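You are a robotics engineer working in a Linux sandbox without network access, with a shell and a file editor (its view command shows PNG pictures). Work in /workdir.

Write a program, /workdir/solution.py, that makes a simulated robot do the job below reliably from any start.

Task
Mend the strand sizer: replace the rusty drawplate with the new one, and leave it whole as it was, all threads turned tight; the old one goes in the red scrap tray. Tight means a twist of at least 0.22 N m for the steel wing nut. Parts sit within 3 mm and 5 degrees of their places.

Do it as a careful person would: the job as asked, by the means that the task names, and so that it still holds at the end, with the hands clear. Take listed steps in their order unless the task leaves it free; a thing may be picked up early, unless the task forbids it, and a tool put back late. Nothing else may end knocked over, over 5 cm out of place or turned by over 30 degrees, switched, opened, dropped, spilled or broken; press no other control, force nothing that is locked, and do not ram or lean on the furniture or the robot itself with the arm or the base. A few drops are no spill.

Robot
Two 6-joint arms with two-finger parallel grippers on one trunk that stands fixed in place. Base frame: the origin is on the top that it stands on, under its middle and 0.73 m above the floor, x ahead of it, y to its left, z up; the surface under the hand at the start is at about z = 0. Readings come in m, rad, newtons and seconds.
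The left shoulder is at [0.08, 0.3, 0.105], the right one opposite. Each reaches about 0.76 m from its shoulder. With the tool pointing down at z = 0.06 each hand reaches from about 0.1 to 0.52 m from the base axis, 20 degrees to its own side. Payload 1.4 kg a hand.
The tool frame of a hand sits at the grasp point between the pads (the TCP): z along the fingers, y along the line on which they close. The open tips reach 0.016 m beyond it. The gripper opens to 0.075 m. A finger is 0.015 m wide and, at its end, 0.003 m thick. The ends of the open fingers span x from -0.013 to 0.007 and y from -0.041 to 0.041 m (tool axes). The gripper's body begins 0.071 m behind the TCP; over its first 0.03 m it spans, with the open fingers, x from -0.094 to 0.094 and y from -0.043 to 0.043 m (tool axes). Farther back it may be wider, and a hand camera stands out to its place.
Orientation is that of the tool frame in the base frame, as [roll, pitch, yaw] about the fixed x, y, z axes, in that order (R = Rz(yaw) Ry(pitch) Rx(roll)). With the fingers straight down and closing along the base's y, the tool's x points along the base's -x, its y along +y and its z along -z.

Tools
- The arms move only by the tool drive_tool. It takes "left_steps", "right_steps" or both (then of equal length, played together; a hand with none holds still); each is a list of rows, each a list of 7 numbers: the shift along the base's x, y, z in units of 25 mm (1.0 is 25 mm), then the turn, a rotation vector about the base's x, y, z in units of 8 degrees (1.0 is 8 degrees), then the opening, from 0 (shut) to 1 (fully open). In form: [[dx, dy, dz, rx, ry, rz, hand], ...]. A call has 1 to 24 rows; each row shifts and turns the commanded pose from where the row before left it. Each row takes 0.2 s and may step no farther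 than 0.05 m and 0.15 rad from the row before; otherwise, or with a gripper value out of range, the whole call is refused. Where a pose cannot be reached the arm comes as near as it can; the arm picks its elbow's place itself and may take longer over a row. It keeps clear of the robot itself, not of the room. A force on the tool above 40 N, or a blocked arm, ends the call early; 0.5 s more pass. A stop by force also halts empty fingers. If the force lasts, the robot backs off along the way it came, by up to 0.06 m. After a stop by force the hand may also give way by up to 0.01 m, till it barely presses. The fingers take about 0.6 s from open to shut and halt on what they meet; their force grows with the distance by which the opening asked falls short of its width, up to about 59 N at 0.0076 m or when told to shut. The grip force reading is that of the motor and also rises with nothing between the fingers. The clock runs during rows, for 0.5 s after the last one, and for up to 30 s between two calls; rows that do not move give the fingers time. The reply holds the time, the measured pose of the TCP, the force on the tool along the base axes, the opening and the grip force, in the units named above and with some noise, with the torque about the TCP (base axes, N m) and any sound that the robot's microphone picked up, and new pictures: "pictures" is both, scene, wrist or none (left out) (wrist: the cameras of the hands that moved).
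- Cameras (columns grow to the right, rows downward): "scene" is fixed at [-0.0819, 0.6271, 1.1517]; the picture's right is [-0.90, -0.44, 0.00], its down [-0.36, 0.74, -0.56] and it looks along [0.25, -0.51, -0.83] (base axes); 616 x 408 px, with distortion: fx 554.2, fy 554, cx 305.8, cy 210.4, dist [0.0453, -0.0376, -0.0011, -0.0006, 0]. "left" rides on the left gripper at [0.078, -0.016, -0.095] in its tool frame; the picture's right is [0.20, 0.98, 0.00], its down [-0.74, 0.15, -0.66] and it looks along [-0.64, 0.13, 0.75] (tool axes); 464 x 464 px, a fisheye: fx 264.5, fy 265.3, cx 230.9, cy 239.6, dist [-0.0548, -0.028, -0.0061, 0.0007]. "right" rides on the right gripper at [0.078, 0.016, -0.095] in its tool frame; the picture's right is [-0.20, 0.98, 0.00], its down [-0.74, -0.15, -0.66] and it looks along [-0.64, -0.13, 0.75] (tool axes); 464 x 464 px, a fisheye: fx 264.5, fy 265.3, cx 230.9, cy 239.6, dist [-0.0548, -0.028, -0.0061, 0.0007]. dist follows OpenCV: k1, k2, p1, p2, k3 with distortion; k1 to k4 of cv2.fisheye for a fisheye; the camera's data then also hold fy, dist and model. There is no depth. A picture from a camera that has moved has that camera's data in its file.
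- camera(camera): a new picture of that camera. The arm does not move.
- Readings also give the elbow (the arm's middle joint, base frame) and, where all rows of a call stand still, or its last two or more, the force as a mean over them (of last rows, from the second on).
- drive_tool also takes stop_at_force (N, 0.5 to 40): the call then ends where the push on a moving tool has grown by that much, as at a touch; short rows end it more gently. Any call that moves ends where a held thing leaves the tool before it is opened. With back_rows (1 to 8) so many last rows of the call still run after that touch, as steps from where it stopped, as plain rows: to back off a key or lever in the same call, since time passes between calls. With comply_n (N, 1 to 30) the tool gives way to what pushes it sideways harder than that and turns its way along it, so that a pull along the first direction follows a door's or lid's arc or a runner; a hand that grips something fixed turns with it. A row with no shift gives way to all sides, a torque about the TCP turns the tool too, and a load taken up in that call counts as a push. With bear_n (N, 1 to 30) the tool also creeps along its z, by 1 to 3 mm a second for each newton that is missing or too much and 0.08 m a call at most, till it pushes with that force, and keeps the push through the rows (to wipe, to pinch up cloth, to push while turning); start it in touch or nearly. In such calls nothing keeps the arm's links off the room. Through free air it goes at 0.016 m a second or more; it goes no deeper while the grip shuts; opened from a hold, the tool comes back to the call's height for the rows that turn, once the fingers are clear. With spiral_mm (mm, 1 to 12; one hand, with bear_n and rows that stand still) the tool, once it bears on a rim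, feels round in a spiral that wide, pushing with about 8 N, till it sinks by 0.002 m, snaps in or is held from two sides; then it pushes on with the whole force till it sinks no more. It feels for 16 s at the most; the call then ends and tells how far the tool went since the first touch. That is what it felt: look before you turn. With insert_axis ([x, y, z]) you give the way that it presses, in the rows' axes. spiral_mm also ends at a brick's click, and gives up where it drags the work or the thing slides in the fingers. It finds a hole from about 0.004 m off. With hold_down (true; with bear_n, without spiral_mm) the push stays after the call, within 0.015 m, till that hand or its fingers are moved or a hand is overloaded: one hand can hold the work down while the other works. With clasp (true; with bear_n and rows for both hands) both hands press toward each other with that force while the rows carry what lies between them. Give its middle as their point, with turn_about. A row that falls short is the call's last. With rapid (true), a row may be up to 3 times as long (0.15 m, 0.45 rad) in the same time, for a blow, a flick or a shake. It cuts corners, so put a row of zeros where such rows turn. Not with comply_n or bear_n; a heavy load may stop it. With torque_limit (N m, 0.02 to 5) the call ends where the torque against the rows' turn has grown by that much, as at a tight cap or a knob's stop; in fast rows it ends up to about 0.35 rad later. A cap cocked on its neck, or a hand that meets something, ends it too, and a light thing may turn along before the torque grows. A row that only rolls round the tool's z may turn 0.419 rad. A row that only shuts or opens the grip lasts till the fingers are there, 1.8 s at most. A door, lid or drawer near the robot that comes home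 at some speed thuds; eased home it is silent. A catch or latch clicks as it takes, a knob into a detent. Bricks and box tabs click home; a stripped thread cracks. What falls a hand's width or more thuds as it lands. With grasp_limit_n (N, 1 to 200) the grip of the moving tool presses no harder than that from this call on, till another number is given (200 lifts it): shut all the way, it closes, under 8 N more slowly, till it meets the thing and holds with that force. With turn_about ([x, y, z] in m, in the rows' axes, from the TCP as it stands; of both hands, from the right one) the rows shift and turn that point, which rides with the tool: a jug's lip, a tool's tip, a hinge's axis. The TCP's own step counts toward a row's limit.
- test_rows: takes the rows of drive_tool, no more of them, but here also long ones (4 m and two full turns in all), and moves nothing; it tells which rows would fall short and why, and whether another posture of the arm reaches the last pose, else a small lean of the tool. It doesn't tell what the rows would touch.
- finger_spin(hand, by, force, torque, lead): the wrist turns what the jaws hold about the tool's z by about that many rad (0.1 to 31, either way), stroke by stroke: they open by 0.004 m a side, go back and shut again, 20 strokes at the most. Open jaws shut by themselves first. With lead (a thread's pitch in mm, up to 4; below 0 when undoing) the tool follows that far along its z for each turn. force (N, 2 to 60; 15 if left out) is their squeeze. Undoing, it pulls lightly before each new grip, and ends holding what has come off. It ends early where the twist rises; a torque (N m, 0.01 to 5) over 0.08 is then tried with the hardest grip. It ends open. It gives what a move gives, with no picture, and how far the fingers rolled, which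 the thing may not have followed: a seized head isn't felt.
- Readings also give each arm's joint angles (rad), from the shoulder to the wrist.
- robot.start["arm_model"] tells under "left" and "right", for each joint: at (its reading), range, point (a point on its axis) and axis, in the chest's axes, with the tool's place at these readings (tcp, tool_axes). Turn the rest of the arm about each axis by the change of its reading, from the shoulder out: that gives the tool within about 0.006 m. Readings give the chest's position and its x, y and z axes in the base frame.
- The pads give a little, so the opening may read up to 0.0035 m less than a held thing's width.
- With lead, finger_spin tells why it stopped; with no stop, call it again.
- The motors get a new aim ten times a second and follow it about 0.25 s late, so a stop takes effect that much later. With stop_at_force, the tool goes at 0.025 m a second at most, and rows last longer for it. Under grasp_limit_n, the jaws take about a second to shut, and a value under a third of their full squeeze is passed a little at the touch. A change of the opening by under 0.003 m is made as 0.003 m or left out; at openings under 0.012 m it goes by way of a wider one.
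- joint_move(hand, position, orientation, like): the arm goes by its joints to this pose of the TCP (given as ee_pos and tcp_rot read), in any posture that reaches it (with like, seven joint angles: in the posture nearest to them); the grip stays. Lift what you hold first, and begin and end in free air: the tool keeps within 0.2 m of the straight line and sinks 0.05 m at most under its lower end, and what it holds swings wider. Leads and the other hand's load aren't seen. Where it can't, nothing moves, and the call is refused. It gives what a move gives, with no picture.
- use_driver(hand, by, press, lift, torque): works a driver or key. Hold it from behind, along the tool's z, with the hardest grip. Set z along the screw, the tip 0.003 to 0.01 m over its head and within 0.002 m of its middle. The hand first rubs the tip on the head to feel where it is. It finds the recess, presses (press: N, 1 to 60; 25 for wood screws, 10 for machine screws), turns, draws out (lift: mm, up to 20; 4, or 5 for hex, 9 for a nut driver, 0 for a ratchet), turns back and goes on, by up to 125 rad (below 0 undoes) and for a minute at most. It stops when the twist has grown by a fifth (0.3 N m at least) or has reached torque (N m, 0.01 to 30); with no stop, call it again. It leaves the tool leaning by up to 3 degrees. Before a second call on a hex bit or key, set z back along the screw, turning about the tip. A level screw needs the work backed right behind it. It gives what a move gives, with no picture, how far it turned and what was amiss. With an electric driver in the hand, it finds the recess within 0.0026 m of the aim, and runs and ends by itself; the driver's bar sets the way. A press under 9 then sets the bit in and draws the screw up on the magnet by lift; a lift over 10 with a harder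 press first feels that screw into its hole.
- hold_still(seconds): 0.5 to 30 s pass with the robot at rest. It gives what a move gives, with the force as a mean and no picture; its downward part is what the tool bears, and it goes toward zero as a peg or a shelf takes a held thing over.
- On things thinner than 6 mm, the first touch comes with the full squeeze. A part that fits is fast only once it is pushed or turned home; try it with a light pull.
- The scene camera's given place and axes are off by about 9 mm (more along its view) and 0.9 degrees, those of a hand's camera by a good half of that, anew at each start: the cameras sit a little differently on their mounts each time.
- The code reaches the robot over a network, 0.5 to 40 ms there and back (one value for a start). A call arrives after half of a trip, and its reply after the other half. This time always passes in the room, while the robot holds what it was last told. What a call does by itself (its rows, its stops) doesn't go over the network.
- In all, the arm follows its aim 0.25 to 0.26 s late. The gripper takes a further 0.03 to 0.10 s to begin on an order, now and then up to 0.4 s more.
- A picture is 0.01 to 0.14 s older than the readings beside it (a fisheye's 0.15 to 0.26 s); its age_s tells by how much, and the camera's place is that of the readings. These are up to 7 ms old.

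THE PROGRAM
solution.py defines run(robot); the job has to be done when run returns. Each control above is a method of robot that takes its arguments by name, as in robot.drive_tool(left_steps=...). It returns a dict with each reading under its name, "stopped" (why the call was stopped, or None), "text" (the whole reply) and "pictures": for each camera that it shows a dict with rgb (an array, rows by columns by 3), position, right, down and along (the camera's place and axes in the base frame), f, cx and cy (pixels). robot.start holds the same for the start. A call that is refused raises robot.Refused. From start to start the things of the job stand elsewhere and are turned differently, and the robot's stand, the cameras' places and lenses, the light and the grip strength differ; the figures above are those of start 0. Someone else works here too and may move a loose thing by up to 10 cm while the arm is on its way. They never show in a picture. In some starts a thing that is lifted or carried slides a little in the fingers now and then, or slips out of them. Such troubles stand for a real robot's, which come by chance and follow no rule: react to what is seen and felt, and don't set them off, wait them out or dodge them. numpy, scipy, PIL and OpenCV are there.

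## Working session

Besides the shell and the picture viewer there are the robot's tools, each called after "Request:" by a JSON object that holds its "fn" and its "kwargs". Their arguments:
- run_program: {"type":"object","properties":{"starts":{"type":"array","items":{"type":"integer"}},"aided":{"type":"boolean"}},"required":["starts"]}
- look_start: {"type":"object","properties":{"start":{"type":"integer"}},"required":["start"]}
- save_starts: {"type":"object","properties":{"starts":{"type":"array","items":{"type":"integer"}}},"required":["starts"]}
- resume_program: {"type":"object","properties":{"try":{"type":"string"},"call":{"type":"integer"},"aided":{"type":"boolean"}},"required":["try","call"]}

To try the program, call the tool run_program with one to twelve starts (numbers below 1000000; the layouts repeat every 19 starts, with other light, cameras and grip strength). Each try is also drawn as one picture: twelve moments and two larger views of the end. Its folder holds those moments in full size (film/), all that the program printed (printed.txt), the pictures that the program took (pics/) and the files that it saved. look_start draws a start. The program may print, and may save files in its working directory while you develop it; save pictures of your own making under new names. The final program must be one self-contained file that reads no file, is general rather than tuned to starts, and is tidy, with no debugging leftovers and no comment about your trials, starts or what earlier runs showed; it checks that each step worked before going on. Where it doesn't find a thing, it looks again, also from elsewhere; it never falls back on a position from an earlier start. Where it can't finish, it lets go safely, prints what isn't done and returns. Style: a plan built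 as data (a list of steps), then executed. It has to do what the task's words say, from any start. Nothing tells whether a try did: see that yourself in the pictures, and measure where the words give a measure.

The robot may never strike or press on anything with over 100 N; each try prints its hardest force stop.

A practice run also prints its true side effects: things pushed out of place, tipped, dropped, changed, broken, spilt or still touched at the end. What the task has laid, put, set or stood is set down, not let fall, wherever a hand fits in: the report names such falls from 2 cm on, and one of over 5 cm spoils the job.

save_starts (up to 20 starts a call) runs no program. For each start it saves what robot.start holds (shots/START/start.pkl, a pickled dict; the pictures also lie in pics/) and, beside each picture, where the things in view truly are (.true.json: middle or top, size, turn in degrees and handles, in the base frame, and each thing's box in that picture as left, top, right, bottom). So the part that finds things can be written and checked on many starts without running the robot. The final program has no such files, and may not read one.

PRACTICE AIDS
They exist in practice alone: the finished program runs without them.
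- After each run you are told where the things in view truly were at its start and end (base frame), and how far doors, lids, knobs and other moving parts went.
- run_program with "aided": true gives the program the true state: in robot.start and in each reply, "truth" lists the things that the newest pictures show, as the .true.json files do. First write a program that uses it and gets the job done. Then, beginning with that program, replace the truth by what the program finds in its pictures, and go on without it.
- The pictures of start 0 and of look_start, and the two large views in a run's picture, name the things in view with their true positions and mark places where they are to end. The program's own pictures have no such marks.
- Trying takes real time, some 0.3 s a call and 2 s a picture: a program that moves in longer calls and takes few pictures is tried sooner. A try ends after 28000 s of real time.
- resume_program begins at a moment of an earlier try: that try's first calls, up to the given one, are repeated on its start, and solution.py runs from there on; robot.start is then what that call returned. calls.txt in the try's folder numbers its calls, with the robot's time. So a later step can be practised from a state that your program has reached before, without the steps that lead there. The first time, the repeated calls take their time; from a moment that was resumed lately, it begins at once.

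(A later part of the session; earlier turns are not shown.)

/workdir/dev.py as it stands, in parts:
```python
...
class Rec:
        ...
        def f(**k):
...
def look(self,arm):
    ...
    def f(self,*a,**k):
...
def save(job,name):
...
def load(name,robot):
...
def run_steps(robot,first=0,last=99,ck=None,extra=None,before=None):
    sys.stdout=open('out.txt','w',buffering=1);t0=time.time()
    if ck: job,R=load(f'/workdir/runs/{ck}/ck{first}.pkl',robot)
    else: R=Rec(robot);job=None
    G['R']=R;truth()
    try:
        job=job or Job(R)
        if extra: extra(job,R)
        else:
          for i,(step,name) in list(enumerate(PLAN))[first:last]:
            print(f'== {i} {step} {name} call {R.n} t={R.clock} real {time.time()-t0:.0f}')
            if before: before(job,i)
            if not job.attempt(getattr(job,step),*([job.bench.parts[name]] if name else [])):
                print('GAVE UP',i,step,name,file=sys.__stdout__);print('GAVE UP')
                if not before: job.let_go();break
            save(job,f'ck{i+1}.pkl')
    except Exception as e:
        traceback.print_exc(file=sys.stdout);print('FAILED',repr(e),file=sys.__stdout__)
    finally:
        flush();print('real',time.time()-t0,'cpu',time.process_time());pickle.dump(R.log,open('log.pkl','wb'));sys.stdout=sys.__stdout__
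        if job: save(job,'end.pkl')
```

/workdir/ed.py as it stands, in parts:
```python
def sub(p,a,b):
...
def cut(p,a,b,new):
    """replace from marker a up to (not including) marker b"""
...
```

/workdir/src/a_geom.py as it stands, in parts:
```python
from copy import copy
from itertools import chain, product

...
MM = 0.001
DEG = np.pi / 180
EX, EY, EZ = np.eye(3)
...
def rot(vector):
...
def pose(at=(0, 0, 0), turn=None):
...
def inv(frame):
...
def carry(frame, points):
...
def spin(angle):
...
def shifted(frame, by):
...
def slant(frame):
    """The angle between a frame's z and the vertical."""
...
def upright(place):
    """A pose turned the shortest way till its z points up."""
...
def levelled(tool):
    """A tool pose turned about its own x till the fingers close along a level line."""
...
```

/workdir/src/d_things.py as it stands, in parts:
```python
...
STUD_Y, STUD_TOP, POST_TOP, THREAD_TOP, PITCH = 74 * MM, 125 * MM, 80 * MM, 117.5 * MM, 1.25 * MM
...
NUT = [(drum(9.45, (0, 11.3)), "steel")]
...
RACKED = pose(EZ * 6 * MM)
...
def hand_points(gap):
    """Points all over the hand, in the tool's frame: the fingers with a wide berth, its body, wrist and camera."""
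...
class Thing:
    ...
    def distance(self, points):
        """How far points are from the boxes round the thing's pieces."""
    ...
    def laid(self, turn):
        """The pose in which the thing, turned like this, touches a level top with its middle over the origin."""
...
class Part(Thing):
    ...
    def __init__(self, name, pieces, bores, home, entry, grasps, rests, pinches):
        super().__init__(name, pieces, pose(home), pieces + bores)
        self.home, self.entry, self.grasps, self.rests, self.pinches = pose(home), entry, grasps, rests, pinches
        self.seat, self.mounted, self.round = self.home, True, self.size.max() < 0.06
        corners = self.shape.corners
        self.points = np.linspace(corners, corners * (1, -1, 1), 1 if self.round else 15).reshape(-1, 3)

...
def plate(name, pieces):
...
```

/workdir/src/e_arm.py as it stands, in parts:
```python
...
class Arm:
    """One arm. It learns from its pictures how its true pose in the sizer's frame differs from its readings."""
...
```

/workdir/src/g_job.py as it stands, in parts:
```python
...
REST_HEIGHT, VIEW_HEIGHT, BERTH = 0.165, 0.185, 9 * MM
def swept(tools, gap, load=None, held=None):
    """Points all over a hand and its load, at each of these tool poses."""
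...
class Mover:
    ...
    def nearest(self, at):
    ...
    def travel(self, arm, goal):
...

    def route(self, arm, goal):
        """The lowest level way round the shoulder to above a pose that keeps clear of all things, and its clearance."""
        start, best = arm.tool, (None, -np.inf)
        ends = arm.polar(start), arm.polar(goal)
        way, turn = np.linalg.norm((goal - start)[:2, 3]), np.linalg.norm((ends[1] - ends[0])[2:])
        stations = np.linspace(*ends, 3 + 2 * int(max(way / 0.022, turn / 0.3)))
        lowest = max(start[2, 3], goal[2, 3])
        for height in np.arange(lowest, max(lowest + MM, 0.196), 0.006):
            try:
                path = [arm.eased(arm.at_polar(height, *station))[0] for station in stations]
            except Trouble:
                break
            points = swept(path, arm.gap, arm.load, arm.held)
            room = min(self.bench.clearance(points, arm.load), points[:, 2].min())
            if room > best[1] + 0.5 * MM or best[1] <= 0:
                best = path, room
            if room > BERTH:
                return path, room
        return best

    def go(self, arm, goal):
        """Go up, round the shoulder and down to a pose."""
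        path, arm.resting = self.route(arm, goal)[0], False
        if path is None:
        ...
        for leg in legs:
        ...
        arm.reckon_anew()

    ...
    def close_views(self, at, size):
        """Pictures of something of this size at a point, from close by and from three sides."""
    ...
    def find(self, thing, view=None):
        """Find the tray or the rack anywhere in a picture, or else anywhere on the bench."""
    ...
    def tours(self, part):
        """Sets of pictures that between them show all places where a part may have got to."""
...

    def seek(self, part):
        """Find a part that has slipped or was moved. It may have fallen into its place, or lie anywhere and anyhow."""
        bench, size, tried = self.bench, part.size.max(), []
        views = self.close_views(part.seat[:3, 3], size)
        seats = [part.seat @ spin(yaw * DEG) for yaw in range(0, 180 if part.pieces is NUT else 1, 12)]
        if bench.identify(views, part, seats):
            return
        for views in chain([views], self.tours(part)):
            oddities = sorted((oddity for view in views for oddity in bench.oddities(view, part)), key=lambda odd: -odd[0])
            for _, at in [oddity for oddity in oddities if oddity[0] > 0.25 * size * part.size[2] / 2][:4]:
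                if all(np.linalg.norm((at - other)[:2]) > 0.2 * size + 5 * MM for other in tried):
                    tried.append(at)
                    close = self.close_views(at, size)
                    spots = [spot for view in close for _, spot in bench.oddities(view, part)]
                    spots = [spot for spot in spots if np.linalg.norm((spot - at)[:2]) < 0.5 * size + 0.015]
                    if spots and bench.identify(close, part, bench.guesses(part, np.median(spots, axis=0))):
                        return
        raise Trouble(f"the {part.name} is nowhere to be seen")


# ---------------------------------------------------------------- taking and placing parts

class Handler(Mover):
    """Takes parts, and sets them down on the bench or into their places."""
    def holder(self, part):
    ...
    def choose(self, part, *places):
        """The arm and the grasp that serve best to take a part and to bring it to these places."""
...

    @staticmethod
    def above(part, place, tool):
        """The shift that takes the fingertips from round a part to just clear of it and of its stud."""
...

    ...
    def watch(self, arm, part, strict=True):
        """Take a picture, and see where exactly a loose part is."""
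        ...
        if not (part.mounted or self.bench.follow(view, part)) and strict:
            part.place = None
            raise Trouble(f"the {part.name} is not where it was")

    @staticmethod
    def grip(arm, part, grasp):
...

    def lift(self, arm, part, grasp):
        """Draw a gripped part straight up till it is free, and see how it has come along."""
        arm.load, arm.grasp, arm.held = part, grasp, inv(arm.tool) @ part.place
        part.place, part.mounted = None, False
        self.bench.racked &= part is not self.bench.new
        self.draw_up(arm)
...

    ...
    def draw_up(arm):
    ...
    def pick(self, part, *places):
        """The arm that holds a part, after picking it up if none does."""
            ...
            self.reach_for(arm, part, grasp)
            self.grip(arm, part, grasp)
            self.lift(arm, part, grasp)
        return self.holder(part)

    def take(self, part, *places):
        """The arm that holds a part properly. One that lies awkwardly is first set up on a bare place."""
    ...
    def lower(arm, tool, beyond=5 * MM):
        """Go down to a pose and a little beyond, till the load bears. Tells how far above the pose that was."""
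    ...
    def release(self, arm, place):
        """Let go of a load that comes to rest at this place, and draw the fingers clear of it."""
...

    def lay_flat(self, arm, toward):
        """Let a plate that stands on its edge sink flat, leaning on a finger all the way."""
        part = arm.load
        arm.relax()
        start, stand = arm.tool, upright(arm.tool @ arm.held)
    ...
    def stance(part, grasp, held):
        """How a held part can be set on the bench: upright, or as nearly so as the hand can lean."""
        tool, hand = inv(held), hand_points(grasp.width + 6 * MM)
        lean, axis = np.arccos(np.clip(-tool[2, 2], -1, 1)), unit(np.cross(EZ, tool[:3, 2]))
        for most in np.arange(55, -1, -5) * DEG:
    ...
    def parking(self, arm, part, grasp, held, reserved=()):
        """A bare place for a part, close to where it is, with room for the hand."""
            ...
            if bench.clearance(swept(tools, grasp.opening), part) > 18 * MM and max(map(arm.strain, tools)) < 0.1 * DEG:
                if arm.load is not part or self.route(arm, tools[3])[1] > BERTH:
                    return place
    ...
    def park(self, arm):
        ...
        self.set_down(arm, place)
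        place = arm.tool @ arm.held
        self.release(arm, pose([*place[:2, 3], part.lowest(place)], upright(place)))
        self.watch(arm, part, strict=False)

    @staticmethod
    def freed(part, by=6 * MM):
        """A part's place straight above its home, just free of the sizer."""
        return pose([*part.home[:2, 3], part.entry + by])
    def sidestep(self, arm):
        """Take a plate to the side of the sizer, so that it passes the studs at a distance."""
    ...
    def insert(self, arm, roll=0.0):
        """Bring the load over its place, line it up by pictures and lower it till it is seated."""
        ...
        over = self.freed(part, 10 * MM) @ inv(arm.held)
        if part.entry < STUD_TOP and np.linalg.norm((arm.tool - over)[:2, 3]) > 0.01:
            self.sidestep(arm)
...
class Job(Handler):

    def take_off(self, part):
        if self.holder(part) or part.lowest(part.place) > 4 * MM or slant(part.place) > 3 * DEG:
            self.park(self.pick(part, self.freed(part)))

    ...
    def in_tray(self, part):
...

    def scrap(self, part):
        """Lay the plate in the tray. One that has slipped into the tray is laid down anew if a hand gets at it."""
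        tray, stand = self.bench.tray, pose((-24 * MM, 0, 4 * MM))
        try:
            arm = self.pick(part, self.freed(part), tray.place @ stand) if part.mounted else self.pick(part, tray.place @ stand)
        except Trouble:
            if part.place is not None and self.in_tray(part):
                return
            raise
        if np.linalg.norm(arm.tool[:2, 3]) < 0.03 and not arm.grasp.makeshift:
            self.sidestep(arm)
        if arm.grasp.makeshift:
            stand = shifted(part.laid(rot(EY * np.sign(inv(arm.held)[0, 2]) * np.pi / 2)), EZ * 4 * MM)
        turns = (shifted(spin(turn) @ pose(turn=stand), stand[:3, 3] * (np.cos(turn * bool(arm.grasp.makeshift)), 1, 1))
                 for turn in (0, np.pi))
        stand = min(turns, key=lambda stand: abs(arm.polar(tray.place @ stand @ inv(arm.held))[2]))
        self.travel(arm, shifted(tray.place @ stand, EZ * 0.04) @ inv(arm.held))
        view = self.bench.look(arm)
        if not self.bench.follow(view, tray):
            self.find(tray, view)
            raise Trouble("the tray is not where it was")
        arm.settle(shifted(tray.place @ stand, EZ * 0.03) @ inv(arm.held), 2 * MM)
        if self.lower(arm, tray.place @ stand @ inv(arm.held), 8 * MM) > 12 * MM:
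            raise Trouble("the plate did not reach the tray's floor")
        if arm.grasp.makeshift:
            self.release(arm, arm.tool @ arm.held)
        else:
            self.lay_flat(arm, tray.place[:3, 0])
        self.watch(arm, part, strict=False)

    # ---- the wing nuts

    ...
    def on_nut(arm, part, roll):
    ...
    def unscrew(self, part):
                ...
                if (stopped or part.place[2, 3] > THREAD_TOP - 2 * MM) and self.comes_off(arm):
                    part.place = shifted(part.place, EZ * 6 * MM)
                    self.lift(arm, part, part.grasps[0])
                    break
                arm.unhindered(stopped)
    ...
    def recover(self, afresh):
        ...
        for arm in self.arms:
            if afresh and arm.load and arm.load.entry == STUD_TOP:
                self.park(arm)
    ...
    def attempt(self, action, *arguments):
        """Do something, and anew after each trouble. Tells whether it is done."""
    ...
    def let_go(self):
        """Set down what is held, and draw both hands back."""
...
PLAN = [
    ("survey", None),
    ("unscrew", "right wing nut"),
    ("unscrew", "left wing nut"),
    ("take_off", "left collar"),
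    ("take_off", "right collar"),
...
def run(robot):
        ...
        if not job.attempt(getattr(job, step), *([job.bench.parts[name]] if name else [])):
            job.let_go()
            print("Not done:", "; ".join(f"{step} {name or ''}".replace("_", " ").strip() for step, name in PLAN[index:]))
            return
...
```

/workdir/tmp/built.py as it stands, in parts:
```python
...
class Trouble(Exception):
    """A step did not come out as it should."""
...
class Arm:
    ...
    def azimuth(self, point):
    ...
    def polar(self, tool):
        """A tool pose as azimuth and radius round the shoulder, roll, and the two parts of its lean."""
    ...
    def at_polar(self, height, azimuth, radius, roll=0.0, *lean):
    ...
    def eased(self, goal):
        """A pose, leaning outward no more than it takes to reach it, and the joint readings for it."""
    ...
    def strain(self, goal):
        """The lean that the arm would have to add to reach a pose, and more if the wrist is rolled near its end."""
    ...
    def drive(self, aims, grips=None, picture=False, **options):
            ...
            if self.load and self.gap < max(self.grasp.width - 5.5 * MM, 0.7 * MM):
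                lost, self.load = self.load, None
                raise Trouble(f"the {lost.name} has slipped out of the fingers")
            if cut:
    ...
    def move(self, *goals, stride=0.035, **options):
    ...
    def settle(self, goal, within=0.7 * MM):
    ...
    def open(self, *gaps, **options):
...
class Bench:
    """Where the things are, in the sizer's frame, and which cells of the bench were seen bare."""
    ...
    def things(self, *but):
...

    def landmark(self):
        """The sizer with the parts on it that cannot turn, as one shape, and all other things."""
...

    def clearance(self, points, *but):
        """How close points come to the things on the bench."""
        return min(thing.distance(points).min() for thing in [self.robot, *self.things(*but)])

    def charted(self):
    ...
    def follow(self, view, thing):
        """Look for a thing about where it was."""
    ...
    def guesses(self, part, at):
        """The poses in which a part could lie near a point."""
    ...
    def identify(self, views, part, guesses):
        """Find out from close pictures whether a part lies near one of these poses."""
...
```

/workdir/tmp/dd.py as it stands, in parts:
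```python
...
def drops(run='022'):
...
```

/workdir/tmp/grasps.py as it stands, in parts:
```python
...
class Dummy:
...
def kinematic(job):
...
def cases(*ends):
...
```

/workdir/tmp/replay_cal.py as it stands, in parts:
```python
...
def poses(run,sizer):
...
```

```bash
cd /workdir && export OMP_NUM_THREADS=1 OPENBLAS_NUM_THREADS=1 && cat > tmp/t.py <<'EOF'
from grasps import *
for x,job,part in cases('nut','bar'):
    if (x['s'],x['part'][:4]) not in (('65','left'),('57','clam'),('70','clam')): continue
    P=part.place;arm,g=job.choose(part,job.freed(part));T=P@g.tool
    kinematic(job);job.travel(arm,shifted(T,job.above(part,P,T)));arm.move(T);arm.gap=g.width
    held=inv(g.tool);part.place=None;arm.load,arm.grasp,arm.held=part,g,held;job.draw_up(arm);arm.path=[]
    Q=job.parking(arm,part,g,held);T=Q@g.tool;job.travel(arm,shifted(levelled(T),EZ*.03))
    print(x['s'],arm.shoulder*1000,job.bench.robot.place[:3,3]*1000)
    for t in arm.path[::2]:
        pts=swept([t],arm.gap,part,held);d={th.name:th.distance(pts) for th in [job.bench.robot,*job.bench.things()]};k=min(d,key=lambda k:d[k].min())
        print('   ',(t[:3,3]*1000).round(),round(np.degrees(slant(t))),k,round(d[k].min()*1000),(pts[d[k].argmin()]*1000).round())
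EOF
cd tmp; timeout 300 python3 t.py
```

```text
65 [-204.41  337.4    62.86] [-264.3    27.21    0.  ]
    [ -71. -131.   75.] 15 sizer 35 [ -64. -133.   51.]
    [ -71. -131.  123.] 21 robot 47 [-123. -201.  213.]
    [ -71. -131.  171.] 27 robot 57 [-125. -191.  267.]
    [ -48. -118.  195.] 30 sizer 72 [ -48. -111.  172.]
    [ -7. -89. 195.] 29 sizer 46 [-20. -79. 168.]
    [ 31. -55. 195.] 21 sizer 50 [  9. -51. 171.]
    [ 63. -19. 195.] 20 sizer 79 [ 40. -18. 172.]
    [ 91.  19. 195.] 19 leaflet 84 [178.   7. 285.]
    [114.  60. 195.] 18 leaflet 48 [204.  60. 282.]
    [131. 101. 195.] 17 leaflet 19 [223. 115. 280.]
    [144. 143. 195.] 14 leaflet 7 [236. 170. 277.]
    [151. 185. 195.] 13 leaflet 0 [227. 206. 264.]
    [154. 227. 195.] 11 leaflet 0 [217. 236. 252.]
    [152. 267. 195.] 10 leaflet 6 [219. 229. 276.]
    [146. 306. 195.] 9 leaflet 34 [200. 273. 271.]
    [145. 306. 146.] 6 leaflet 32 [184. 267. 217.]
    [145. 306.  97.] 3 leaflet 31 [168. 261. 165.]
    [146. 306.  49.] 0 leaflet 27 [152. 256. 115.]
57 [-165.07 -263.92   67.52] [-220.9    27.63    0.  ]
    [-96.   4.  95.] 3 robot 30 [-165.   30.  313.]
    [-96.   4. 145.] 4 robot 26 [-177.   72.  365.]
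    [-96.   4. 196.] 6 robot 20 [-179.   65.  418.]
    [-54.  -7. 196.] 6 sizer 36 [-31. -90. 146.]
    [-13. -24. 196.] 6 sizer 27 [  1. -83. 152.]
    [ 25. -48. 196.] 6 sizer 34 [ 19. -82. 156.]
    [ 60. -78. 196.] 6 sizer 62 [ 54. -86. 161.]
    [  90. -113.  196.] 6 leaflet 90 [  85. -187.  149.]
    [ 113. -154.  196.] 6 leaflet 67 [ 114. -190.  157.]
    [ 131. -198.  196.] 6 leaflet 40 [ 143. -198.  165.]
    [ 142. -245.  196.] 6 leaflet 9 [ 222. -185.  271.]
    [ 145. -293.  196.] 6 leaflet 0 [ 190. -210.  179.]
    [ 140. -342.  196.] 6 leaflet 49 [ 192. -264.  178.]
    [ 140. -342.  142.] 4 leaflet 45 [ 169. -248.  208.]
    [ 140. -342.   88.] 1 leaflet 37 [ 156. -237.  154.]
70 [-164.63 -160.43   64.97] [-222.84  132.64    0.  ]
    [-136.   81.   85.] 0 robot 4 [-193.  149.  151.]
    [-136.   81.  139.] 0 robot 4 [-193.  149.  205.]
    [-109.   78.  166.] 0 robot 36 [-161.  150.  232.]
    [-82.  71. 166.] 0 robot 66 [-131.  107.  232.]
    [-56.  62. 166.] 0 sizer 43 [-45.  87. 134.]
    [-31.  50. 166.] 0 sizer 17 [-18.  75. 134.]
    [ -7.  35. 166.] 0 sizer 9 [ -5.  75. 134.]
    [ 15.  18. 166.] 0 sizer 9 [ -6. -72. 134.]
    [ 35.  -2. 166.] 0 sizer 9 [ -2. -73. 134.]
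    [ 53. -25. 166.] 0 sizer 16 [ 17. -80. 134.]
    [ 68. -49. 166.] 0 sizer 35 [ 35. -91. 134.]
    [ 81. -75. 166.] 0 leaflet 50 [139.  -4. 134.]
    [  90. -103.  166.] 0 leaflet 42 [153. -35. 134.]
    [  97. -131.  166.] 0 leaflet 39 [164. -69. 134.]
    [ 100. -161.  166.] 0 leaflet 39 [ 172. -103.  134.]
    [ 100. -190.  166.] 0 leaflet 42 [ 176. -137.  134.]
    [  97. -220.  166.] 0 leaflet 49 [ 176. -173.  134.]
    [  90. -249.  166.] 0 leaflet 59 [ 172. -207.  134.]
    [  80. -278.  166.] 0 leaflet 73 [ 165. -242.  134.]
    [  67. -305.  166.] 0 new plate 76 [   4. -325.  134.]
    [  50. -331.  166.] 0 new plate 82 [  11. -337.  134.]
    [  31. -355.  166.] 0 new plate 89 [  16. -351.  134.]
    [   9. -377.  166.] 0 new plate 99 [   8. -370.  134.]
    [ -15. -397.  166.] 0 new plate 111 [  10. -385.  134.]
    [ -42. -414.  166.] 0 new plate 124 [  10. -402.  134.]
    [ -70. -427.  166.] 0 new plate 137 [  -4. -419.  134.]
    [ -70. -427.  111.] 0 new plate 118 [  -4. -419.   78.]
    [ -70. -427.   55.] 0 new plate 96 [   4. -377.  121.]
```

```bash
cd /workdir && export OMP_NUM_THREADS=1 OPENBLAS_NUM_THREADS=1 && python3 - <<'EOF'
from ed import *
cut('g',"        lowest = max(start[2, 3], goal[2, 3])","    def go(self",'''        lowest, bow = max(start[2, 3], goal[2, 3]), np.outer(np.sin(np.linspace(0, np.pi, len(stations))), (0, 1, 0, 0, 0))
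        for outward, height in product((0, -0.08, 0.05), np.arange(lowest, max(lowest + MM, 0.196), 0.006)):
            path = [arm.at_polar(height, *station) for station in stations + outward * bow]
            if self.room(arm, path) > best[1] + 0.5 * MM:
                with suppress(Trouble):
                    path = [arm.eased(tool)[0] for tool in path]
                    best = max(best, (path, self.room(arm, path)), key=lambda route: route[1])
            if best[1] > BERTH:
                break
        return best

    def room(self, arm, tools):
        """How close the hand and its load come to the bench and its things at these poses."""
        points = swept(tools, arm.gap, arm.load, arm.held)
        return min(self.bench.clearance(points, arm.load), points[:, 2].min())

''')
sub('a',"from copy import copy\n","from contextlib import suppress\nfrom copy import copy\n")
EOF
(timeout 400 python3 tmp/grasps.py nut > tmp/o1.txt 2>&1 & timeout 250 python3 tmp/grasps.py lar bar > tmp/o2.txt 2>&1; wait); cat tmp/o1.txt tmp/o2.txt | grep -v 'ms 0.00'
```

```text
57 right w [ -58. -122.   11.] tilt 0 right w 49/70 ms 3.05 lean 30 roll -33 strain 0 rows 6 top 59 clear 14 -> [-100. -100.    0.] tilt 0 lean 30 roll -39 r 0.17 2.0s
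58 right w [-57. -64.  12.] tilt 0 right w 49/70 ms 2.83 lean 15 roll 117 strain 0 rows 25 top 149 clear 10 -> [110. -50.   0.] tilt 0 lean 15 roll 53 r 0.35 3.0s
58 left wi [93.  5.  9.] tilt 90 left w 11/32 ms 2.00 lean 0 roll -20 strain 0 rows 16 top 51 clear 15 -> [157. 194.   5.] tilt 35 lean 55 roll -6 r 0.37 3.1s
59 right w [-44. -68.  33.] tilt 0 left w 49/70 ms 2.60 lean 0 roll -100 strain 0 rows 12 top 72 clear 15 -> [-110.  -70.    0.] tilt 0 lean 0 roll -19 r 0.33 1.7s
60 right w [-100.  -70.   10.] tilt 90 right w 11/32 ms 2.23 lean 15 roll 20 strain 0 rows 36 top 177 clear 12 -> [ 184. -288.    5.] tilt 35 lean 55 roll 75 r 0.34 11.8s
60 left wi [-129.   -4.    8.] tilt 121 left w 49/70 ms 3.40 lean 0 roll 114 strain 0 rows 30 top 158 clear 12 -> [150. 331.   9.] tilt 81 lean 40 roll 93 r 0.31 4.6s
61 right w [-67. -68.  11.] tilt 0 right w 49/70 ms 2.83 lean 15 roll 131 strain 1 rows 7 top 53 clear 19 -> [-100.  -90.    0.] tilt 0 lean 15 roll 87 r 0.25 1.6s
61 left wi [-77.  -5.   8.] tilt 121 left w 11/32 ms 2.23 lean 34 roll 20 strain 0 rows 13 top 50 clear 11 -> [-178.   76.    5.] tilt 35 lean 55 roll 62 r 0.21 5.0s
64 right w [-65. -57.  11.] tilt 0 right w 49/70 ms 2.83 lean 15 roll 133 strain 0 rows 7 top 53 clear 16 -> [-90. -50.   0.] tilt 0 lean 15 roll 87 r 0.18 1.4s
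65 left wi [ -77. -132.    9.] tilt 91 left w 11/32 ms 2.00 lean 1 roll -12 strain 6 rows 44 top 153 clear 10 -> [117. 346.   5.] tilt 35 lean 55 roll 27 r 0.32 16.9s
68 right w [  76. -167.    9.] tilt 90 right w 11/32 ms 2.00 lean 0 roll 41 strain 0 rows 27 top 153 clear 9 -> [ 126. -415.    5.] tilt 35 lean 55 roll 82 r 0.34 8.0s
69 left wi [-96.  35.  10.] tilt 90 left w 11/32 ms 2.23 lean 15 roll 46 strain 0 rows 26 top 87 clear 9 -> [130. 157.   5.] tilt 35 lean 55 roll 35 r 0.33 5.3s
70 right w [135.  -2.   8.] tilt 121 TROUBLE no hand gets at the right wing nut 0.5s
70 left wi [-96. 151.   9.] tilt 90 left w 11/32 ms 2.00 lean 0 roll 26 strain 0 rows 24 top 81 clear 12 -> [151. 246.   5.] tilt 35 lean 55 roll 19 r 0.36 4.0s
74 right w [-106.  -13.    9.] tilt 89 right w 11/32 ms 2.00 lean 1 roll 113 strain 0 rows 15 top 51 clear 12 -> [-105.  -84.    5.] tilt 35 lean 55 roll 60 r 0.25 2.8s
74 left wi [121. -30.   9.] tilt 89 left w 11/32 ms 2.00 lean 1 roll 7 strain 0 rows 28 top 135 clear 11 -> [-95. 104.   5.] tilt 35 lean 55 roll -65 r 0.21 4.6s
57 left co [-98.  74.  11.] tilt 90 left w 14/35 ms 2.00 lean 0 roll -19 strain 0 rows 28 top 161 clear 10 -> [148. 196.   6.] tilt 35 lean 55 roll -3 r 0.33 5.6s
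58 left co [134.  46.  11.] tilt 90 left w 14/35 ms 2.00 lean 0 roll -91 strain 0 rows 21 top 53 clear 22 -> [148. 196.   6.] tilt 35 lean 55 roll -6 r 0.36 2.4s
65 right c [-169.  -90.   11.] tilt 90 right w 14/35 ms 2.00 lean 0 roll 31 strain 0 rows 27 top 119 clear 11 -> [  80. -256.    6.] tilt 35 lean 55 roll -3 r 0.30 7.9s
70 right c [ 79. -65.  11.] tilt 90 right w 14/35 ms 2.00 lean 0 roll 66 strain 0 rows 37 top 53 clear 10 -> [   4. -378.    6.] tilt 35 lean 55 roll -10 r 0.28 11.9s
74 right c [ 110. -154.   11.] tilt 90 right w 14/35 ms 2.00 lean 0 roll 104 strain 0 rows 25 top 137 clear 10 -> [ -94. -102.    6.] tilt 35 lean 55 roll 61 r 0.24 4.9s
57 clamp b [-96.   4.  28.] tilt 88 right w 16/37 ms 2.60 lean 2 roll 27 strain 0 rows 37 top 178 clear 12 -> [ 146. -347.   16.] tilt 35 lean 55 roll 67 r 0.31 5.8s
64 clamp b [-125.   58.    8.] tilt 0 right w 34/55 ms 2.00 lean 0 roll -34 strain 0 rows 9 top 55 clear 14 -> [-120.   60.    0.] tilt 0 lean 0 roll 11 r 0.27 2.0s
70 clamp b [-136.   81.   17.] tilt 90 right w 16/25 ms 3.08 lean 0 roll 13 strain 0 rows 62 top 166 clear 4 -> [ -70. -435.   10.] tilt 35 lean 55 roll 71 r 0.28 17.5s
```

```bash
cd /workdir && export OMP_NUM_THREADS=1 OPENBLAS_NUM_THREADS=1 && python3 - <<'EOF'
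from ed import *
sub('f','''    def clearance(self, points, *but):
        """How close points come to the things on the bench."""
        return min(thing.distance(points).min() for thing in [self.robot, *self.things(*but)])
''','''    def clearances(self, points, *but):
        """How close each point comes to the things on the bench."""
        return np.min([thing.distance(points) for thing in [self.robot, *self.things(*but)]], axis=0)

    def clearance(self, points, *but):
        return self.clearances(points, *but).min()
''')
cut('g',"    def route(self","    def go(self",'''    def crowding(self, arm, tools):
        """By how much, in sum, the hand and its load come too close to the bench and its things at these poses."""
        points = swept(tools, arm.gap, arm.load, arm.held)
        return (BERTH - np.minimum(self.bench.clearances(points, arm.load), points[:, 2])).clip(0).sum()

    def route(self, arm, goal):
        """The lowest level way round the shoulder to above a pose that is not crowded, or else the least crowded."""
        start, best, least = arm.tool, None, np.inf
        ends, lowest = (arm.polar(start), arm.polar(goal)), max(start[2, 3], goal[2, 3])
        way, turn = np.linalg.norm((goal - start)[:2, 3]), np.linalg.norm((ends[1] - ends[0])[2:])
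        stations = np.linspace(*ends, 3 + 2 * int(max(way / 0.022, turn / 0.3)))
        bow = np.outer(np.sin(np.linspace(0, np.pi, len(stations))), (0, 1, 0, 0, 0))
        for outward, height in product((0, -0.08, 0.05), np.arange(lowest, max(lowest + MM, 0.196), 0.006)):
            path = [arm.at_polar(height, *station) for station in stations + outward * bow]
            if least and self.crowding(arm, path) < 0.9 * least:
                with suppress(Trouble):
                    path = [arm.eased(tool)[0] for tool in path]
                    if (crowding := self.crowding(arm, path)) < 0.9 * least:
                        best, least = path, crowding
            if not least:
                break
        return best, least

''')
sub('g',"if least and self.crowding(arm, path) < 0.9 * least:","if self.crowding(arm, path) < 0.9 * least:")
sub('g',"if arm.load is not part or self.route(arm, tools[3])[1] > BERTH:","if arm.load is not part or self.route(arm, tools[3])[1] == 0:")

# seek
cut('g',"    def seek(self","# ---------------------------------------------------------------- taking",'''    def seek(self, part):
        """Find a part that has slipped or was moved. It may be in its seat, or lie anywhere and anyhow."""
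        bench, size, tried = self.bench, part.size.max(), []
        for seat in [part.seat] + [bench.rack.place @ RACKED] * (part is bench.new):
            views = self.close_views(carry(seat, part.middle), size)
            if bench.identify(views, part, [seat @ spin(yaw * DEG) for yaw in range(0, 180 if part.pieces is NUT else 1, 12)]):
                return
        for views in chain([views], self.tours(part)):
            oddities = sorted((oddity for view in views for oddity in bench.oddities(view, part)), key=lambda odd: -odd[0])
            for _, at in [oddity for oddity in oddities if oddity[0] > size * part.size[2] / 8][:4]:
                if all(np.linalg.norm((at - other)[:2]) > 0.2 * size + 5 * MM for other in tried):
                    tried.append(at)
                    close = self.close_views(at, size)
                    spots = [spot for view in close for _, spot in bench.oddities(view, part)]
                    spots = [spot for spot in spots if np.linalg.norm((spot - at)[:2]) < 0.5 * size + 0.015]
                    if spots and bench.identify(close, part, bench.guesses(part, np.median(spots, axis=0))):
                        return
        raise Trouble(f"the {part.name} is nowhere to be seen")


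''')

# pick / lift
cut('g',"    def lift(self","    @staticmethod\n    def draw_up",'''    def lift(self, arm, part, grasp, place):
        """Draw a gripped part straight up from a place till it is free, and see how it has come along."""
        arm.load, arm.grasp, arm.held = part, grasp, inv(arm.tool) @ place
        self.draw_up(arm)
        self.bench.look(arm)

''')
sub('g',"""            self.grip(arm, part, grasp)
            self.lift(arm, part, grasp)
        return self.holder(part)""","""            place = self.bench.forget(part)
            self.grip(arm, part, grasp)
            self.lift(arm, part, grasp, place)
        return self.holder(part)""")
sub('g',"""                    part.place = shifted(part.place, EZ * 6 * MM)
                    self.lift(arm, part, part.grasps[0])
""","""                    self.lift(arm, part, part.grasps[0], shifted(self.bench.forget(part), EZ * 6 * MM))
""")
sub('f',"    def landmark(self):",'''    def forget(self, part):
        """From now on, a part's place is not known. Tells the one that it had."""
        place, part.place, part.mounted = part.place, None, False
        self.racked &= part is not self.new
        return place

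    def landmark(self):''')
sub('g',"""strict:
            part.place = None
""","""strict:
            self.bench.forget(part)
""")
sub('g',"""part):
                part.place = None
                raise Trouble(f"the {part.name} does not sit""","""part):
                self.bench.forget(part)
                raise Trouble(f"the {part.name} does not sit""")
sub('g',"                part.place, part.mounted = None, False\n","                self.bench.forget(part)\n")
sub('g',"""        place = arm.tool @ arm.held
        self.release(arm, pose([*place[:2, 3], part.lowest(place)], upright(place)))
        self.watch(arm, part, strict=False)
""","""        place = arm.tool @ arm.held
        if part.thin:
            self.lay_down(arm, place[:3, 0])
        else:
            self.release(arm, pose([*place[:2, 3], part.lowest(place)], upright(place)))
        self.watch(arm, part)
""")
sub('g','''    def lay_flat(self, arm, toward):
        """Let a plate that stands on its edge sink flat, leaning on a finger all the way."""
        part = arm.load
''','''    def lay_down(self, arm, toward):
        """Let go of a plate. One that stands on its edge sinks flat, leaning on a finger all the way."""
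        part = arm.load
        if arm.grasp.makeshift:
            return self.release(arm, arm.tool @ arm.held)
''')
sub('g','''        """How a held part can be set on the bench: upright, or as nearly so as the hand can lean."""
        tool, hand = inv(held), hand_points(grasp.width + 6 * MM)
''','''        """How a held part can be set down: upright, or as nearly so as the hand can lean. A flat plate stays flat."""
        tool, hand = inv(held), hand_points(grasp.width + 6 * MM)
        if part.thin:
            return part.laid(rot(EY * np.sign(tool[0, 2]) * np.pi / 2)) if grasp.makeshift else pose()
''')
sub('d',"self.seat, self.mounted, self.round = self.home, True, self.size.max() < 0.06","self.seat, self.mounted, self.fell = self.home, True, False\n        self.round, self.thin = self.size.max() < 0.06, self.size.min() < 0.005")
sub('e',"                lost, self.load = self.load, None\n","                lost, self.load.fell, self.load = self.load, True, None\n")
cut('g',"    def scrap(self","    # ---- the wing nuts",'''    def scrap(self, part):
        """Lay the plate in the tray. If it has fallen in, one try is made to lay it down anew."""
        if self.holder(part) or part.fell or not self.in_tray(part):
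            part.fell = False
            arm = self.pick(part, *[self.freed(part)] * part.mounted, self.bench.tray.place)
            if np.linalg.norm(arm.tool[:2, 3]) < 0.03 and not arm.grasp.makeshift:
                self.sidestep(arm)
            self.into_tray(arm)
            self.watch(arm, part)
            if not self.in_tray(part):
                raise Trouble(f"the {part.name} does not lie in the tray")

    def into_tray(self, arm):
        tray, stance = self.bench.tray, self.stance(arm.load, arm.grasp, arm.held)
        foot = pose((0 if arm.grasp.makeshift else -24 * MM, 0, 4 * MM))
        stand = min((foot @ spin(turn) @ stance for turn in (0, np.pi)),
                    key=lambda stand: abs(arm.polar(tray.place @ stand @ inv(arm.held))[2]))
        self.travel(arm, shifted(tray.place @ stand, EZ * 0.04) @ inv(arm.held))
        view = self.bench.look(arm)
        if not self.bench.follow(view, tray):
            self.find(tray, view)
            raise Trouble("the tray is not where it was")
        arm.settle(shifted(tray.place @ stand, EZ * 0.03) @ inv(arm.held), 2 * MM)
        if self.lower(arm, tray.place @ stand @ inv(arm.held), 8 * MM) > 12 * MM:
            raise Trouble("the plate did not reach the tray's floor")
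        self.lay_down(arm, tray.place[:3, 0])

''')
sub('g',"if afresh and arm.load and arm.load.entry == STUD_TOP:","if afresh and arm.load and not arm.load.thin:")
sub('g',"if part.entry < STUD_TOP and np.linalg.norm","if part.thin and np.linalg.norm")
sub('g',"""    def take_off(self, part):
""",'''    def take_off(self, part):
        """Set a part on the bench, unless it stands there already."""
''')
sub('g',"            job.let_go()\n","            job.attempt(job.let_go)\n")
EOF
sed -n '/^def run/,$p' src/g_job.py; (timeout 400 python3 tmp/grasps.py nut > tmp/o1.txt 2>&1 & timeout 250 python3 tmp/grasps.py lar bar > tmp/o2.txt 2>&1; wait); cat tmp/o1.txt tmp/o2.txt | grep -v 'ms 0.00' | cut -c1-150
```

```text
def run(robot):
    job = Job(robot)
    for index, (step, name) in enumerate(PLAN):
        if not job.attempt(getattr(job, step), *([job.bench.parts[name]] if name else [])):
            job.attempt(job.let_go)
            print("Not done:", "; ".join(f"{step} {name or ''}".replace("_", " ").strip() for step, name in PLAN[index:]))
            return
    print("The sizer is mended, and the rusty plate lies in the scrap tray.")
57 right w [ -58. -122.   11.] tilt 0 right w 49/70 ms 3.05 lean 30 roll -33 strain 0 rows 6 top 59 clear 14 -> [-100. -100.    0.] tilt 0 lean 30 rol
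58 right w [-57. -64.  12.] tilt 0 right w 49/70 ms 2.83 lean 15 roll 117 strain 0 rows 25 top 149 clear 10 -> [110. -50.   0.] tilt 0 lean 15 roll 53
58 left wi [93.  5.  9.] tilt 90 left w 11/32 ms 2.00 lean 0 roll -20 strain 0 rows 16 top 51 clear 15 -> [157. 194.   5.] tilt 35 lean 55 roll -6 r 0
59 right w [-44. -68.  33.] tilt 0 left w 49/70 ms 2.60 lean 0 roll -100 strain 0 rows 12 top 72 clear 15 -> [-110.  -70.    0.] tilt 0 lean 0 roll -1
60 right w [-100.  -70.   10.] tilt 90 right w 11/32 ms 2.23 lean 15 roll 20 strain 0 rows 36 top 177 clear 12 -> [ 184. -288.    5.] tilt 35 lean 55 
60 left wi [-129.   -4.    8.] tilt 121 left w 49/70 ms 3.40 lean 0 roll 114 strain 0 rows 30 top 158 clear 12 -> [150. 331.   9.] tilt 81 lean 40 rol
61 right w [-67. -68.  11.] tilt 0 right w 49/70 ms 2.83 lean 15 roll 131 strain 1 rows 7 top 53 clear 19 -> [-100.  -90.    0.] tilt 0 lean 15 roll 8
61 left wi [-77.  -5.   8.] tilt 121 left w 11/32 ms 2.23 lean 34 roll 20 strain 0 rows 13 top 50 clear 11 -> [-178.   76.    5.] tilt 35 lean 55 roll
64 right w [-65. -57.  11.] tilt 0 right w 49/70 ms 2.83 lean 15 roll 133 strain 0 rows 7 top 53 clear 16 -> [-90. -50.   0.] tilt 0 lean 15 roll 87 r
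65 left wi [ -77. -132.    9.] tilt 91 left w 11/32 ms 2.00 lean 1 roll -12 strain 6 rows 44 top 153 clear 10 -> [117. 346.   5.] tilt 35 lean 55 roll
68 right w [  76. -167.    9.] tilt 90 right w 11/32 ms 2.00 lean 0 roll 41 strain 0 rows 27 top 153 clear 9 -> [ 126. -415.    5.] tilt 35 lean 55 ro
69 left wi [-96.  35.  10.] tilt 90 left w 11/32 ms 2.23 lean 15 roll 46 strain 0 rows 26 top 87 clear 9 -> [130. 157.   5.] tilt 35 lean 55 roll 35 r
70 right w [135.  -2.   8.] tilt 121 TROUBLE no hand gets at the right wing nut 0.5s
70 left wi [-96. 151.   9.] tilt 90 left w 11/32 ms 2.00 lean 0 roll 26 strain 0 rows 24 top 81 clear 12 -> [151. 246.   5.] tilt 35 lean 55 roll 19 r
74 right w [-106.  -13.    9.] tilt 89 right w 11/32 ms 2.00 lean 1 roll 113 strain 0 rows 15 top 51 clear 12 -> [-105.  -84.    5.] tilt 35 lean 55 r
74 left wi [121. -30.   9.] tilt 89 left w 11/32 ms 2.00 lean 1 roll 7 strain 0 rows 28 top 135 clear 11 -> [-95. 104.   5.] tilt 35 lean 55 roll -65 
57 left co [-98.  74.  11.] tilt 90 left w 14/35 ms 2.00 lean 0 roll -19 strain 0 rows 28 top 161 clear 10 -> [148. 196.   6.] tilt 35 lean 55 roll -3
58 left co [134.  46.  11.] tilt 90 left w 14/35 ms 2.00 lean 0 roll -91 strain 0 rows 21 top 53 clear 22 -> [148. 196.   6.] tilt 35 lean 55 roll -6 
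65 right c [-169.  -90.   11.] tilt 90 right w 14/35 ms 2.00 lean 0 roll 31 strain 0 rows 27 top 119 clear 11 -> [  80. -256.    6.] tilt 35 lean 55 r
70 right c [ 79. -65.  11.] tilt 90 right w 14/35 ms 2.00 lean 0 roll 66 strain 0 rows 37 top 53 clear 10 -> [   4. -378.    6.] tilt 35 lean 55 roll 
74 right c [ 110. -154.   11.] tilt 90 right w 14/35 ms 2.00 lean 0 roll 104 strain 0 rows 25 top 137 clear 10 -> [ -94. -102.    6.] tilt 35 lean 55 
57 clamp b [-96.   4.  28.] tilt 88 right w 16/37 ms 2.60 lean 2 roll 27 strain 0 rows 37 top 178 clear 12 -> [ 146. -347.   16.] tilt 35 lean 55 roll
64 clamp b [-125.   58.    8.] tilt 0 right w 34/55 ms 2.00 lean 0 roll -34 strain 0 rows 9 top 55 clear 14 -> [-120.   60.    0.] tilt 0 lean 0 roll 
70 clamp b [-136.   81.   17.] tilt 90 right w 16/25 ms 3.08 lean 0 roll 13 strain 0 rows 62 top 166 clear 4 -> [ -70. -435.   10.] tilt 35 lean 55 ro
```

```bash
cd /workdir && export OMP_NUM_THREADS=1 OPENBLAS_NUM_THREADS=1 && cat > tmp/dry.py <<'EOF'
from grasps import *
import glob
def fresh(d):
    job,R=dev.load(d+'/end.pkl',Dummy());b=job.bench;f=Bench()
    for p,q in zip(b.parts.values(),f.parts.values()): p.place,p.mounted=q.place,q.mounted
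    b.racked=True;b.new.place=b.rack.place@RACKED
    for a in job.arms: a.load=None
    kinematic(job);return job
def stub(job):
    b=job.bench;log=[]
    b.look=lambda arm:None;b.follow=lambda v,t:True;b.seated=lambda v,t:True
    def grip(arm,part,g): arm.gap=g.width;T=inv(g.tool);log.append(f'{arm.side[0]}{np.degrees(slant(arm.tool)):.0f}/{np.degrees(arm.polar(arm.tool)[2]):.0f}'+('M' if g.makeshift else ''))
    job.grip=grip
    def lower(arm,tool,beyond=0): arm.move(tool);return 0
    job.lower=lower
    old=job.go
    def go(arm,goal):
        c=job.route(arm,goal)[1]
        if c: log.append(f'CROWD{c*1000:.0f}')
        old(arm,goal)
    job.go=go
    for a in job.arms:
        def op(*gaps,a=a,**k): a.gap=gaps[-1]
        a.open=op
    return log
if __name__=='__main__':
  for d in sorted(glob.glob('/workdir/runs/022_start*'))[int(sys.argv[1])::2]:
    job=fresh(d);log=stub(job);t0=time.time();print(d[-2:],(-job.bench.robot.place[:2,3]*1000).round(),end=' ')
    try:
        for step,name in PLAN[1:-1]:
            part=job.bench.parts[name]
            if step=='unscrew': part.place=part.seat@spin(1.);step='take_off'
            if step=='screw_on': arm=job.take(part,job.freed(part));job.insert(arm,STROKE_END);job.release(arm,part.seat);part.mounted=True
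            else: getattr(job,step)(part)
            print(*log,*([(part.place[:2,3]*1000).round().astype(int)] if step=='take_off' else []),end=' | ');log.clear()
    except Trouble as e: print('TROUBLE',step,name,e,end='')
    print(f'{time.time()-t0:.0f}s',flush=True)
EOF
cd tmp; (timeout 550 python3 dry.py 0 > o1.txt 2>&1 & timeout 550 python3 dry.py 1 > o2.txt 2>&1; wait); cat o1.txt o2.txt
```

```text
57 [221. -28.] r0/8 [100 -70] | l0/-63 [100  70] | l0/-30 [-90 170] | r0/41 [  80 -160] | r0/32 [-100  -10] | l0/-24 | r0/86 | r0/14 | r0/37 | l0/-20 | l0/-13 | r0/24 | 24s
59 [295.  64.] r0/5 [ 100 -120] | l0/-85 [100  70] | l0/-52 [130 170] | r0/37 [ -80 -170] | l0/-42 [-110   10] | l0/-42 | r5/66 | l0/-25 | r0/36 | l0/12 | l0/-62 | r0/23 | 28s
61 [276.   2.] r0/9 [-100 -170] | l0/-79 [110 110] | l0/-46 [-100  170] | r0/42 [  80 -180] | l5/-37 [-100    0] | l0/-39 | r0/74 | l5/-23 | r0/-54 | l0/14 | l0/88 | r0/-51 | 27s
64 [239. -98.] r0/19 [100 -10] | r0/-1 [100  80] | r0/32 [-150  190] | r0/52 [  80 -190] | r0/40 [-100   30] | l10/-25 | r0/103 | r0/17 | r0/-4 | r0/3 | r0/43 | r0/54 | 26s
68 [ 177. -147.] TROUBLE take_off right wing nut no hand gets at the right wing nut0s
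70 [ 223. -133.] r0/30 [100 -70] | r0/2 [-90 230] | r0/35 [  80 -170] | r0/62 [  80 -260] | r0/46 [-100   70] | r0/49 | r0/118 | r0/16 | r0/-8 | r0/2 | r0/71 | r0/71 | 31s
58 [220. -48.] r0/10 [100 -70] | l0/-68 [100  70] | l0/-35 [-100  170] | r0/42 [  80 -200] | r0/33 [-100    0] | l5/-29 | r0/87 | r0/15 | r0/-73 | l0/4 | l0/-17 | r0/25 | 25s
60 [245. -44.] r0/9 [100 -80] | l0/-64 [100  70] | l0/-31 [-100  170] | r0/41 [  70 -170] | r0/32 [-100    0] | l0/-26 | r0/87 | r0/14 | r0/-21 | l0/10 | l0/-44 | r0/56 | 25s
63 [244. -57.] r0/7 [100 -70] | l0/-65 [-100  180] | l0/-32 [130 170] | r0/40 [  80 -170] | r0/31 [-100    0] | l0/-26 | r0/86 | r0/12 | r0/9 | l0/89 | l0/8 | r0/54 | 26s
65 [264. -27.] r0/17 [ 100 -110] | l0/-71 [100  80] | l0/-38 [-100  170] | r0/50 [ -80 -170] | r0/42 [-100    0] | l0/-32 | r0/86 | r0/26 | r0/-33 | l0/-2 | l0/-50 | r0/35 | 26s
69 [226. -34.] r0/8 [  90 -170] | l0/-63 [110 130] | l0/-30 [-100  170] | r0/41 [  80 -270] | r0/32 [-100    0] | l0/-24 | r0/85 | r0/13 | r0/2 | l0/13 | l0/98 | r0/70 | 26s
74 [288. -15.] r0/11 [100 -80] | l0/-77 [100  70] | l0/-45 [-100  170] | r0/43 [  70 -170] | l0/-38 [-100    0] | l0/-36 | r0/79 | l0/-22 | r0/4 | l0/-13 | l0/-25 | r0/25 | 25s
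```

```bash
cd /workdir/tmp && export OMP_NUM_THREADS=1 OPENBLAS_NUM_THREADS=1 && cat > t.py <<'EOF'
from dry import *
job=fresh('/workdir/runs/022_start68');log=stub(job);b=job.bench
part=b.parts['right wing nut'];arm=job.arms[1]
for roll in range(-90,91,15):
    T=job.on_nut(arm,part,roll*DEG);pts=swept([T],.064);print(roll,round(b.robot.distance(pts).min()*1000),round(np.degrees(arm.strain(T))),end=' | ')
print()
for step,name in PLAN[1:-1]:
    part=job.bench.parts[name]
    if step=='unscrew': part.place=part.seat@spin(job.nearest(part.seat[:3,3]).azimuth(part.seat[:3,3]));step='take_off'
    if step=='screw_on': arm=job.take(part,job.freed(part));job.insert(arm,STROKE_END);job.release(arm,part.seat);part.mounted=True
    else: getattr(job,step)(part)
    print(*log,*([(part.place[:2,3]*1000).round().astype(int)] if step=='take_off' else []),end=' | ');log.clear()
EOF
timeout 300 python3 t.py
```

```text
-90 24 0 | -75 33 0 | -60 32 0 | -45 16 0 | -30 0 0 | -15 0 0 | 0 0 0 | 15 0 0 | 30 10 0 | 45 31 0 | 60 27 0 | 75 22 0 | 90 21 0 | Traceback (most recent call last):
  File "/workdir/tmp/t.py", line 11, in <module>
    else: getattr(job,step)(part)
          ~~~~~~~~~~~~~~~~~^^^^^^
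  File "/workdir/src/g_job.py", line 437, in take_off
    self.park(self.pick(part, self.freed(part)))
              ~~~~~~~~~^^^^^^^^^^^^^^^^^^^^^^^^
  File "/workdir/src/g_job.py", line 261, in pick
    arm, grasp = self.choose(part, *places)
                 ~~~~~~~~~~~^^^^^^^^^^^^^^^
  File "/workdir/dev.py", line 68, in f
    r=old(*a,**k) if static else old(self,*a,**k)
                                 ~~~^^^^^^^^^^^^^
  File "/workdir/src/g_job.py", line 209, in choose
    raise Trouble(f"no hand gets at the {part.name}")
e_arm.Trouble: no hand gets at the right wing nut
```

```bash
cd /workdir/tmp && export OMP_NUM_THREADS=1 OPENBLAS_NUM_THREADS=1 && sed -i 's/azimuth(part.seat\[:3,3\]))/azimuth(part.seat[:3,3])+1.3)/' t.py && timeout 300 python3 t.py
```

```text
-90 24 0 | -75 33 0 | -60 32 0 | -45 16 0 | -30 0 0 | -15 0 0 | 0 0 0 | 15 0 0 | 30 10 0 | 45 31 0 | 60 27 0 | 75 22 0 | 90 21 0 | 
r0/74 [ 100 -130] | r0/74 [  80 -240] | r0/25 [ -80 -320] | r0/53 [  80 -340] | r0/35 [100 100] | r0/35 | r0/131 | r0/24 | r0/14 | r0/-40 | r0/-36 | r0/-97 | 
```

```bash
cd /workdir && cat > drops.py <<'EOF'
"""dev: let parts go in mid air or on their side, and let the plan recover"""
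import dev
from dev import *
def hook(schedule,seed):
    """schedule: {step index: 'drop'|'tip'}"""
    rng=np.random.default_rng(seed)
    def before(job,i):
        for a in job.arms: a.__dict__.pop('drive',None)
        for k in ('stance','set_down'): job.__dict__.pop(k,None)
        kind=schedule.get(i)
        if kind=='drop':
            for arm in job.arms:
                def drive(aims,grips=None,arm=arm,**k):
                    if arm.load and np.linalg.norm((aims[-1]-arm.aim)[:2,3])>.03:
                        for a in job.arms: a.__dict__.pop('drive',None)
                        row=int(rng.integers(0,max(1,len(aims)-1)));aims=aims[:row+1]+aims[row:row+1]*6
                        grips=[arm.grip]*row+[(arm.grasp.width+.012)/.075]*3+[0]*4
                        print('LET GO',arm.load.name,'row',row)
                    return Arm.drive(arm,aims,grips,**k)
                arm.drive=drive
        if kind=='tip':
            name=PLAN[i][1]
            def stance(part,grasp,held):
                if part.name!=name: return Handler.stance(None,part,grasp,held)
                return shifted(part.laid(rot(inv(held)[:3,0]*rng.choice([-1,1])*(72 if name=='clamp bar' else 68)*DEG)),EZ*.02)
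            def set_down(arm,place):
                del job.stance,job.set_down
                print('TIP',name);arm.settle(place@inv(arm.held),2*MM);arm.open(arm.grasp.width+.012,arm.grasp.width+.02)
                load,arm.load=arm.load,None
                clear=shifted(arm.tool,-arm.tool[:3,2]*.04+EZ*.01);arm.move(clear,levelled(clear));arm.load=load;arm.open(0,0)
            job.stance,job.set_down=stance,set_down
    def after(job):
        before(job,-1)
    return before
EOF
python3 - <<'EOF'
from ed import *
sub('dev.py',"            save(job,f'ck{i+1}.pkl')\n","            if before: before(job,-1)\n            save(job,f'ck{i+1}.pkl')\n")
sub('dev.py',"        if job: save(job,'end.pkl')","        if job and before: before(job,-1)\n        if job: save(job,'end.pkl')")
sub('drops.py',"    def after(job):\n        before(job,-1)\n","")
EOF
cat > solution.py <<'EOF'
import sys,os; sys.path.insert(0,'/workdir')
import dev, drops
S={76:{},77:{},87:{},
   78:{1:'tip',3:'tip',6:'drop'},79:{2:'tip',4:'tip',8:'drop'},80:{1:'drop',5:'tip',9:'drop'},81:{3:'tip',5:'drop',11:'drop'},
   82:{1:'tip',4:'drop',6:'drop'},83:{2:'drop',3:'drop',5:'tip'},84:{2:'tip',4:'tip',12:'drop'},85:{1:'drop',6:'drop',10:'drop'},86:{3:'tip',5:'drop',8:'drop'}}
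def run(robot):
    s=int(os.getcwd().split('start')[-1])
    dev.run_steps(robot,0,99,before=drops.hook(S[s],s) if S.get(s) else None)
EOF
python3 -c "import solution"; mkdir -p tmp/src_023 && cp src/* tmp/src_023/ 2>/dev/null
```

```text
(no output)
```

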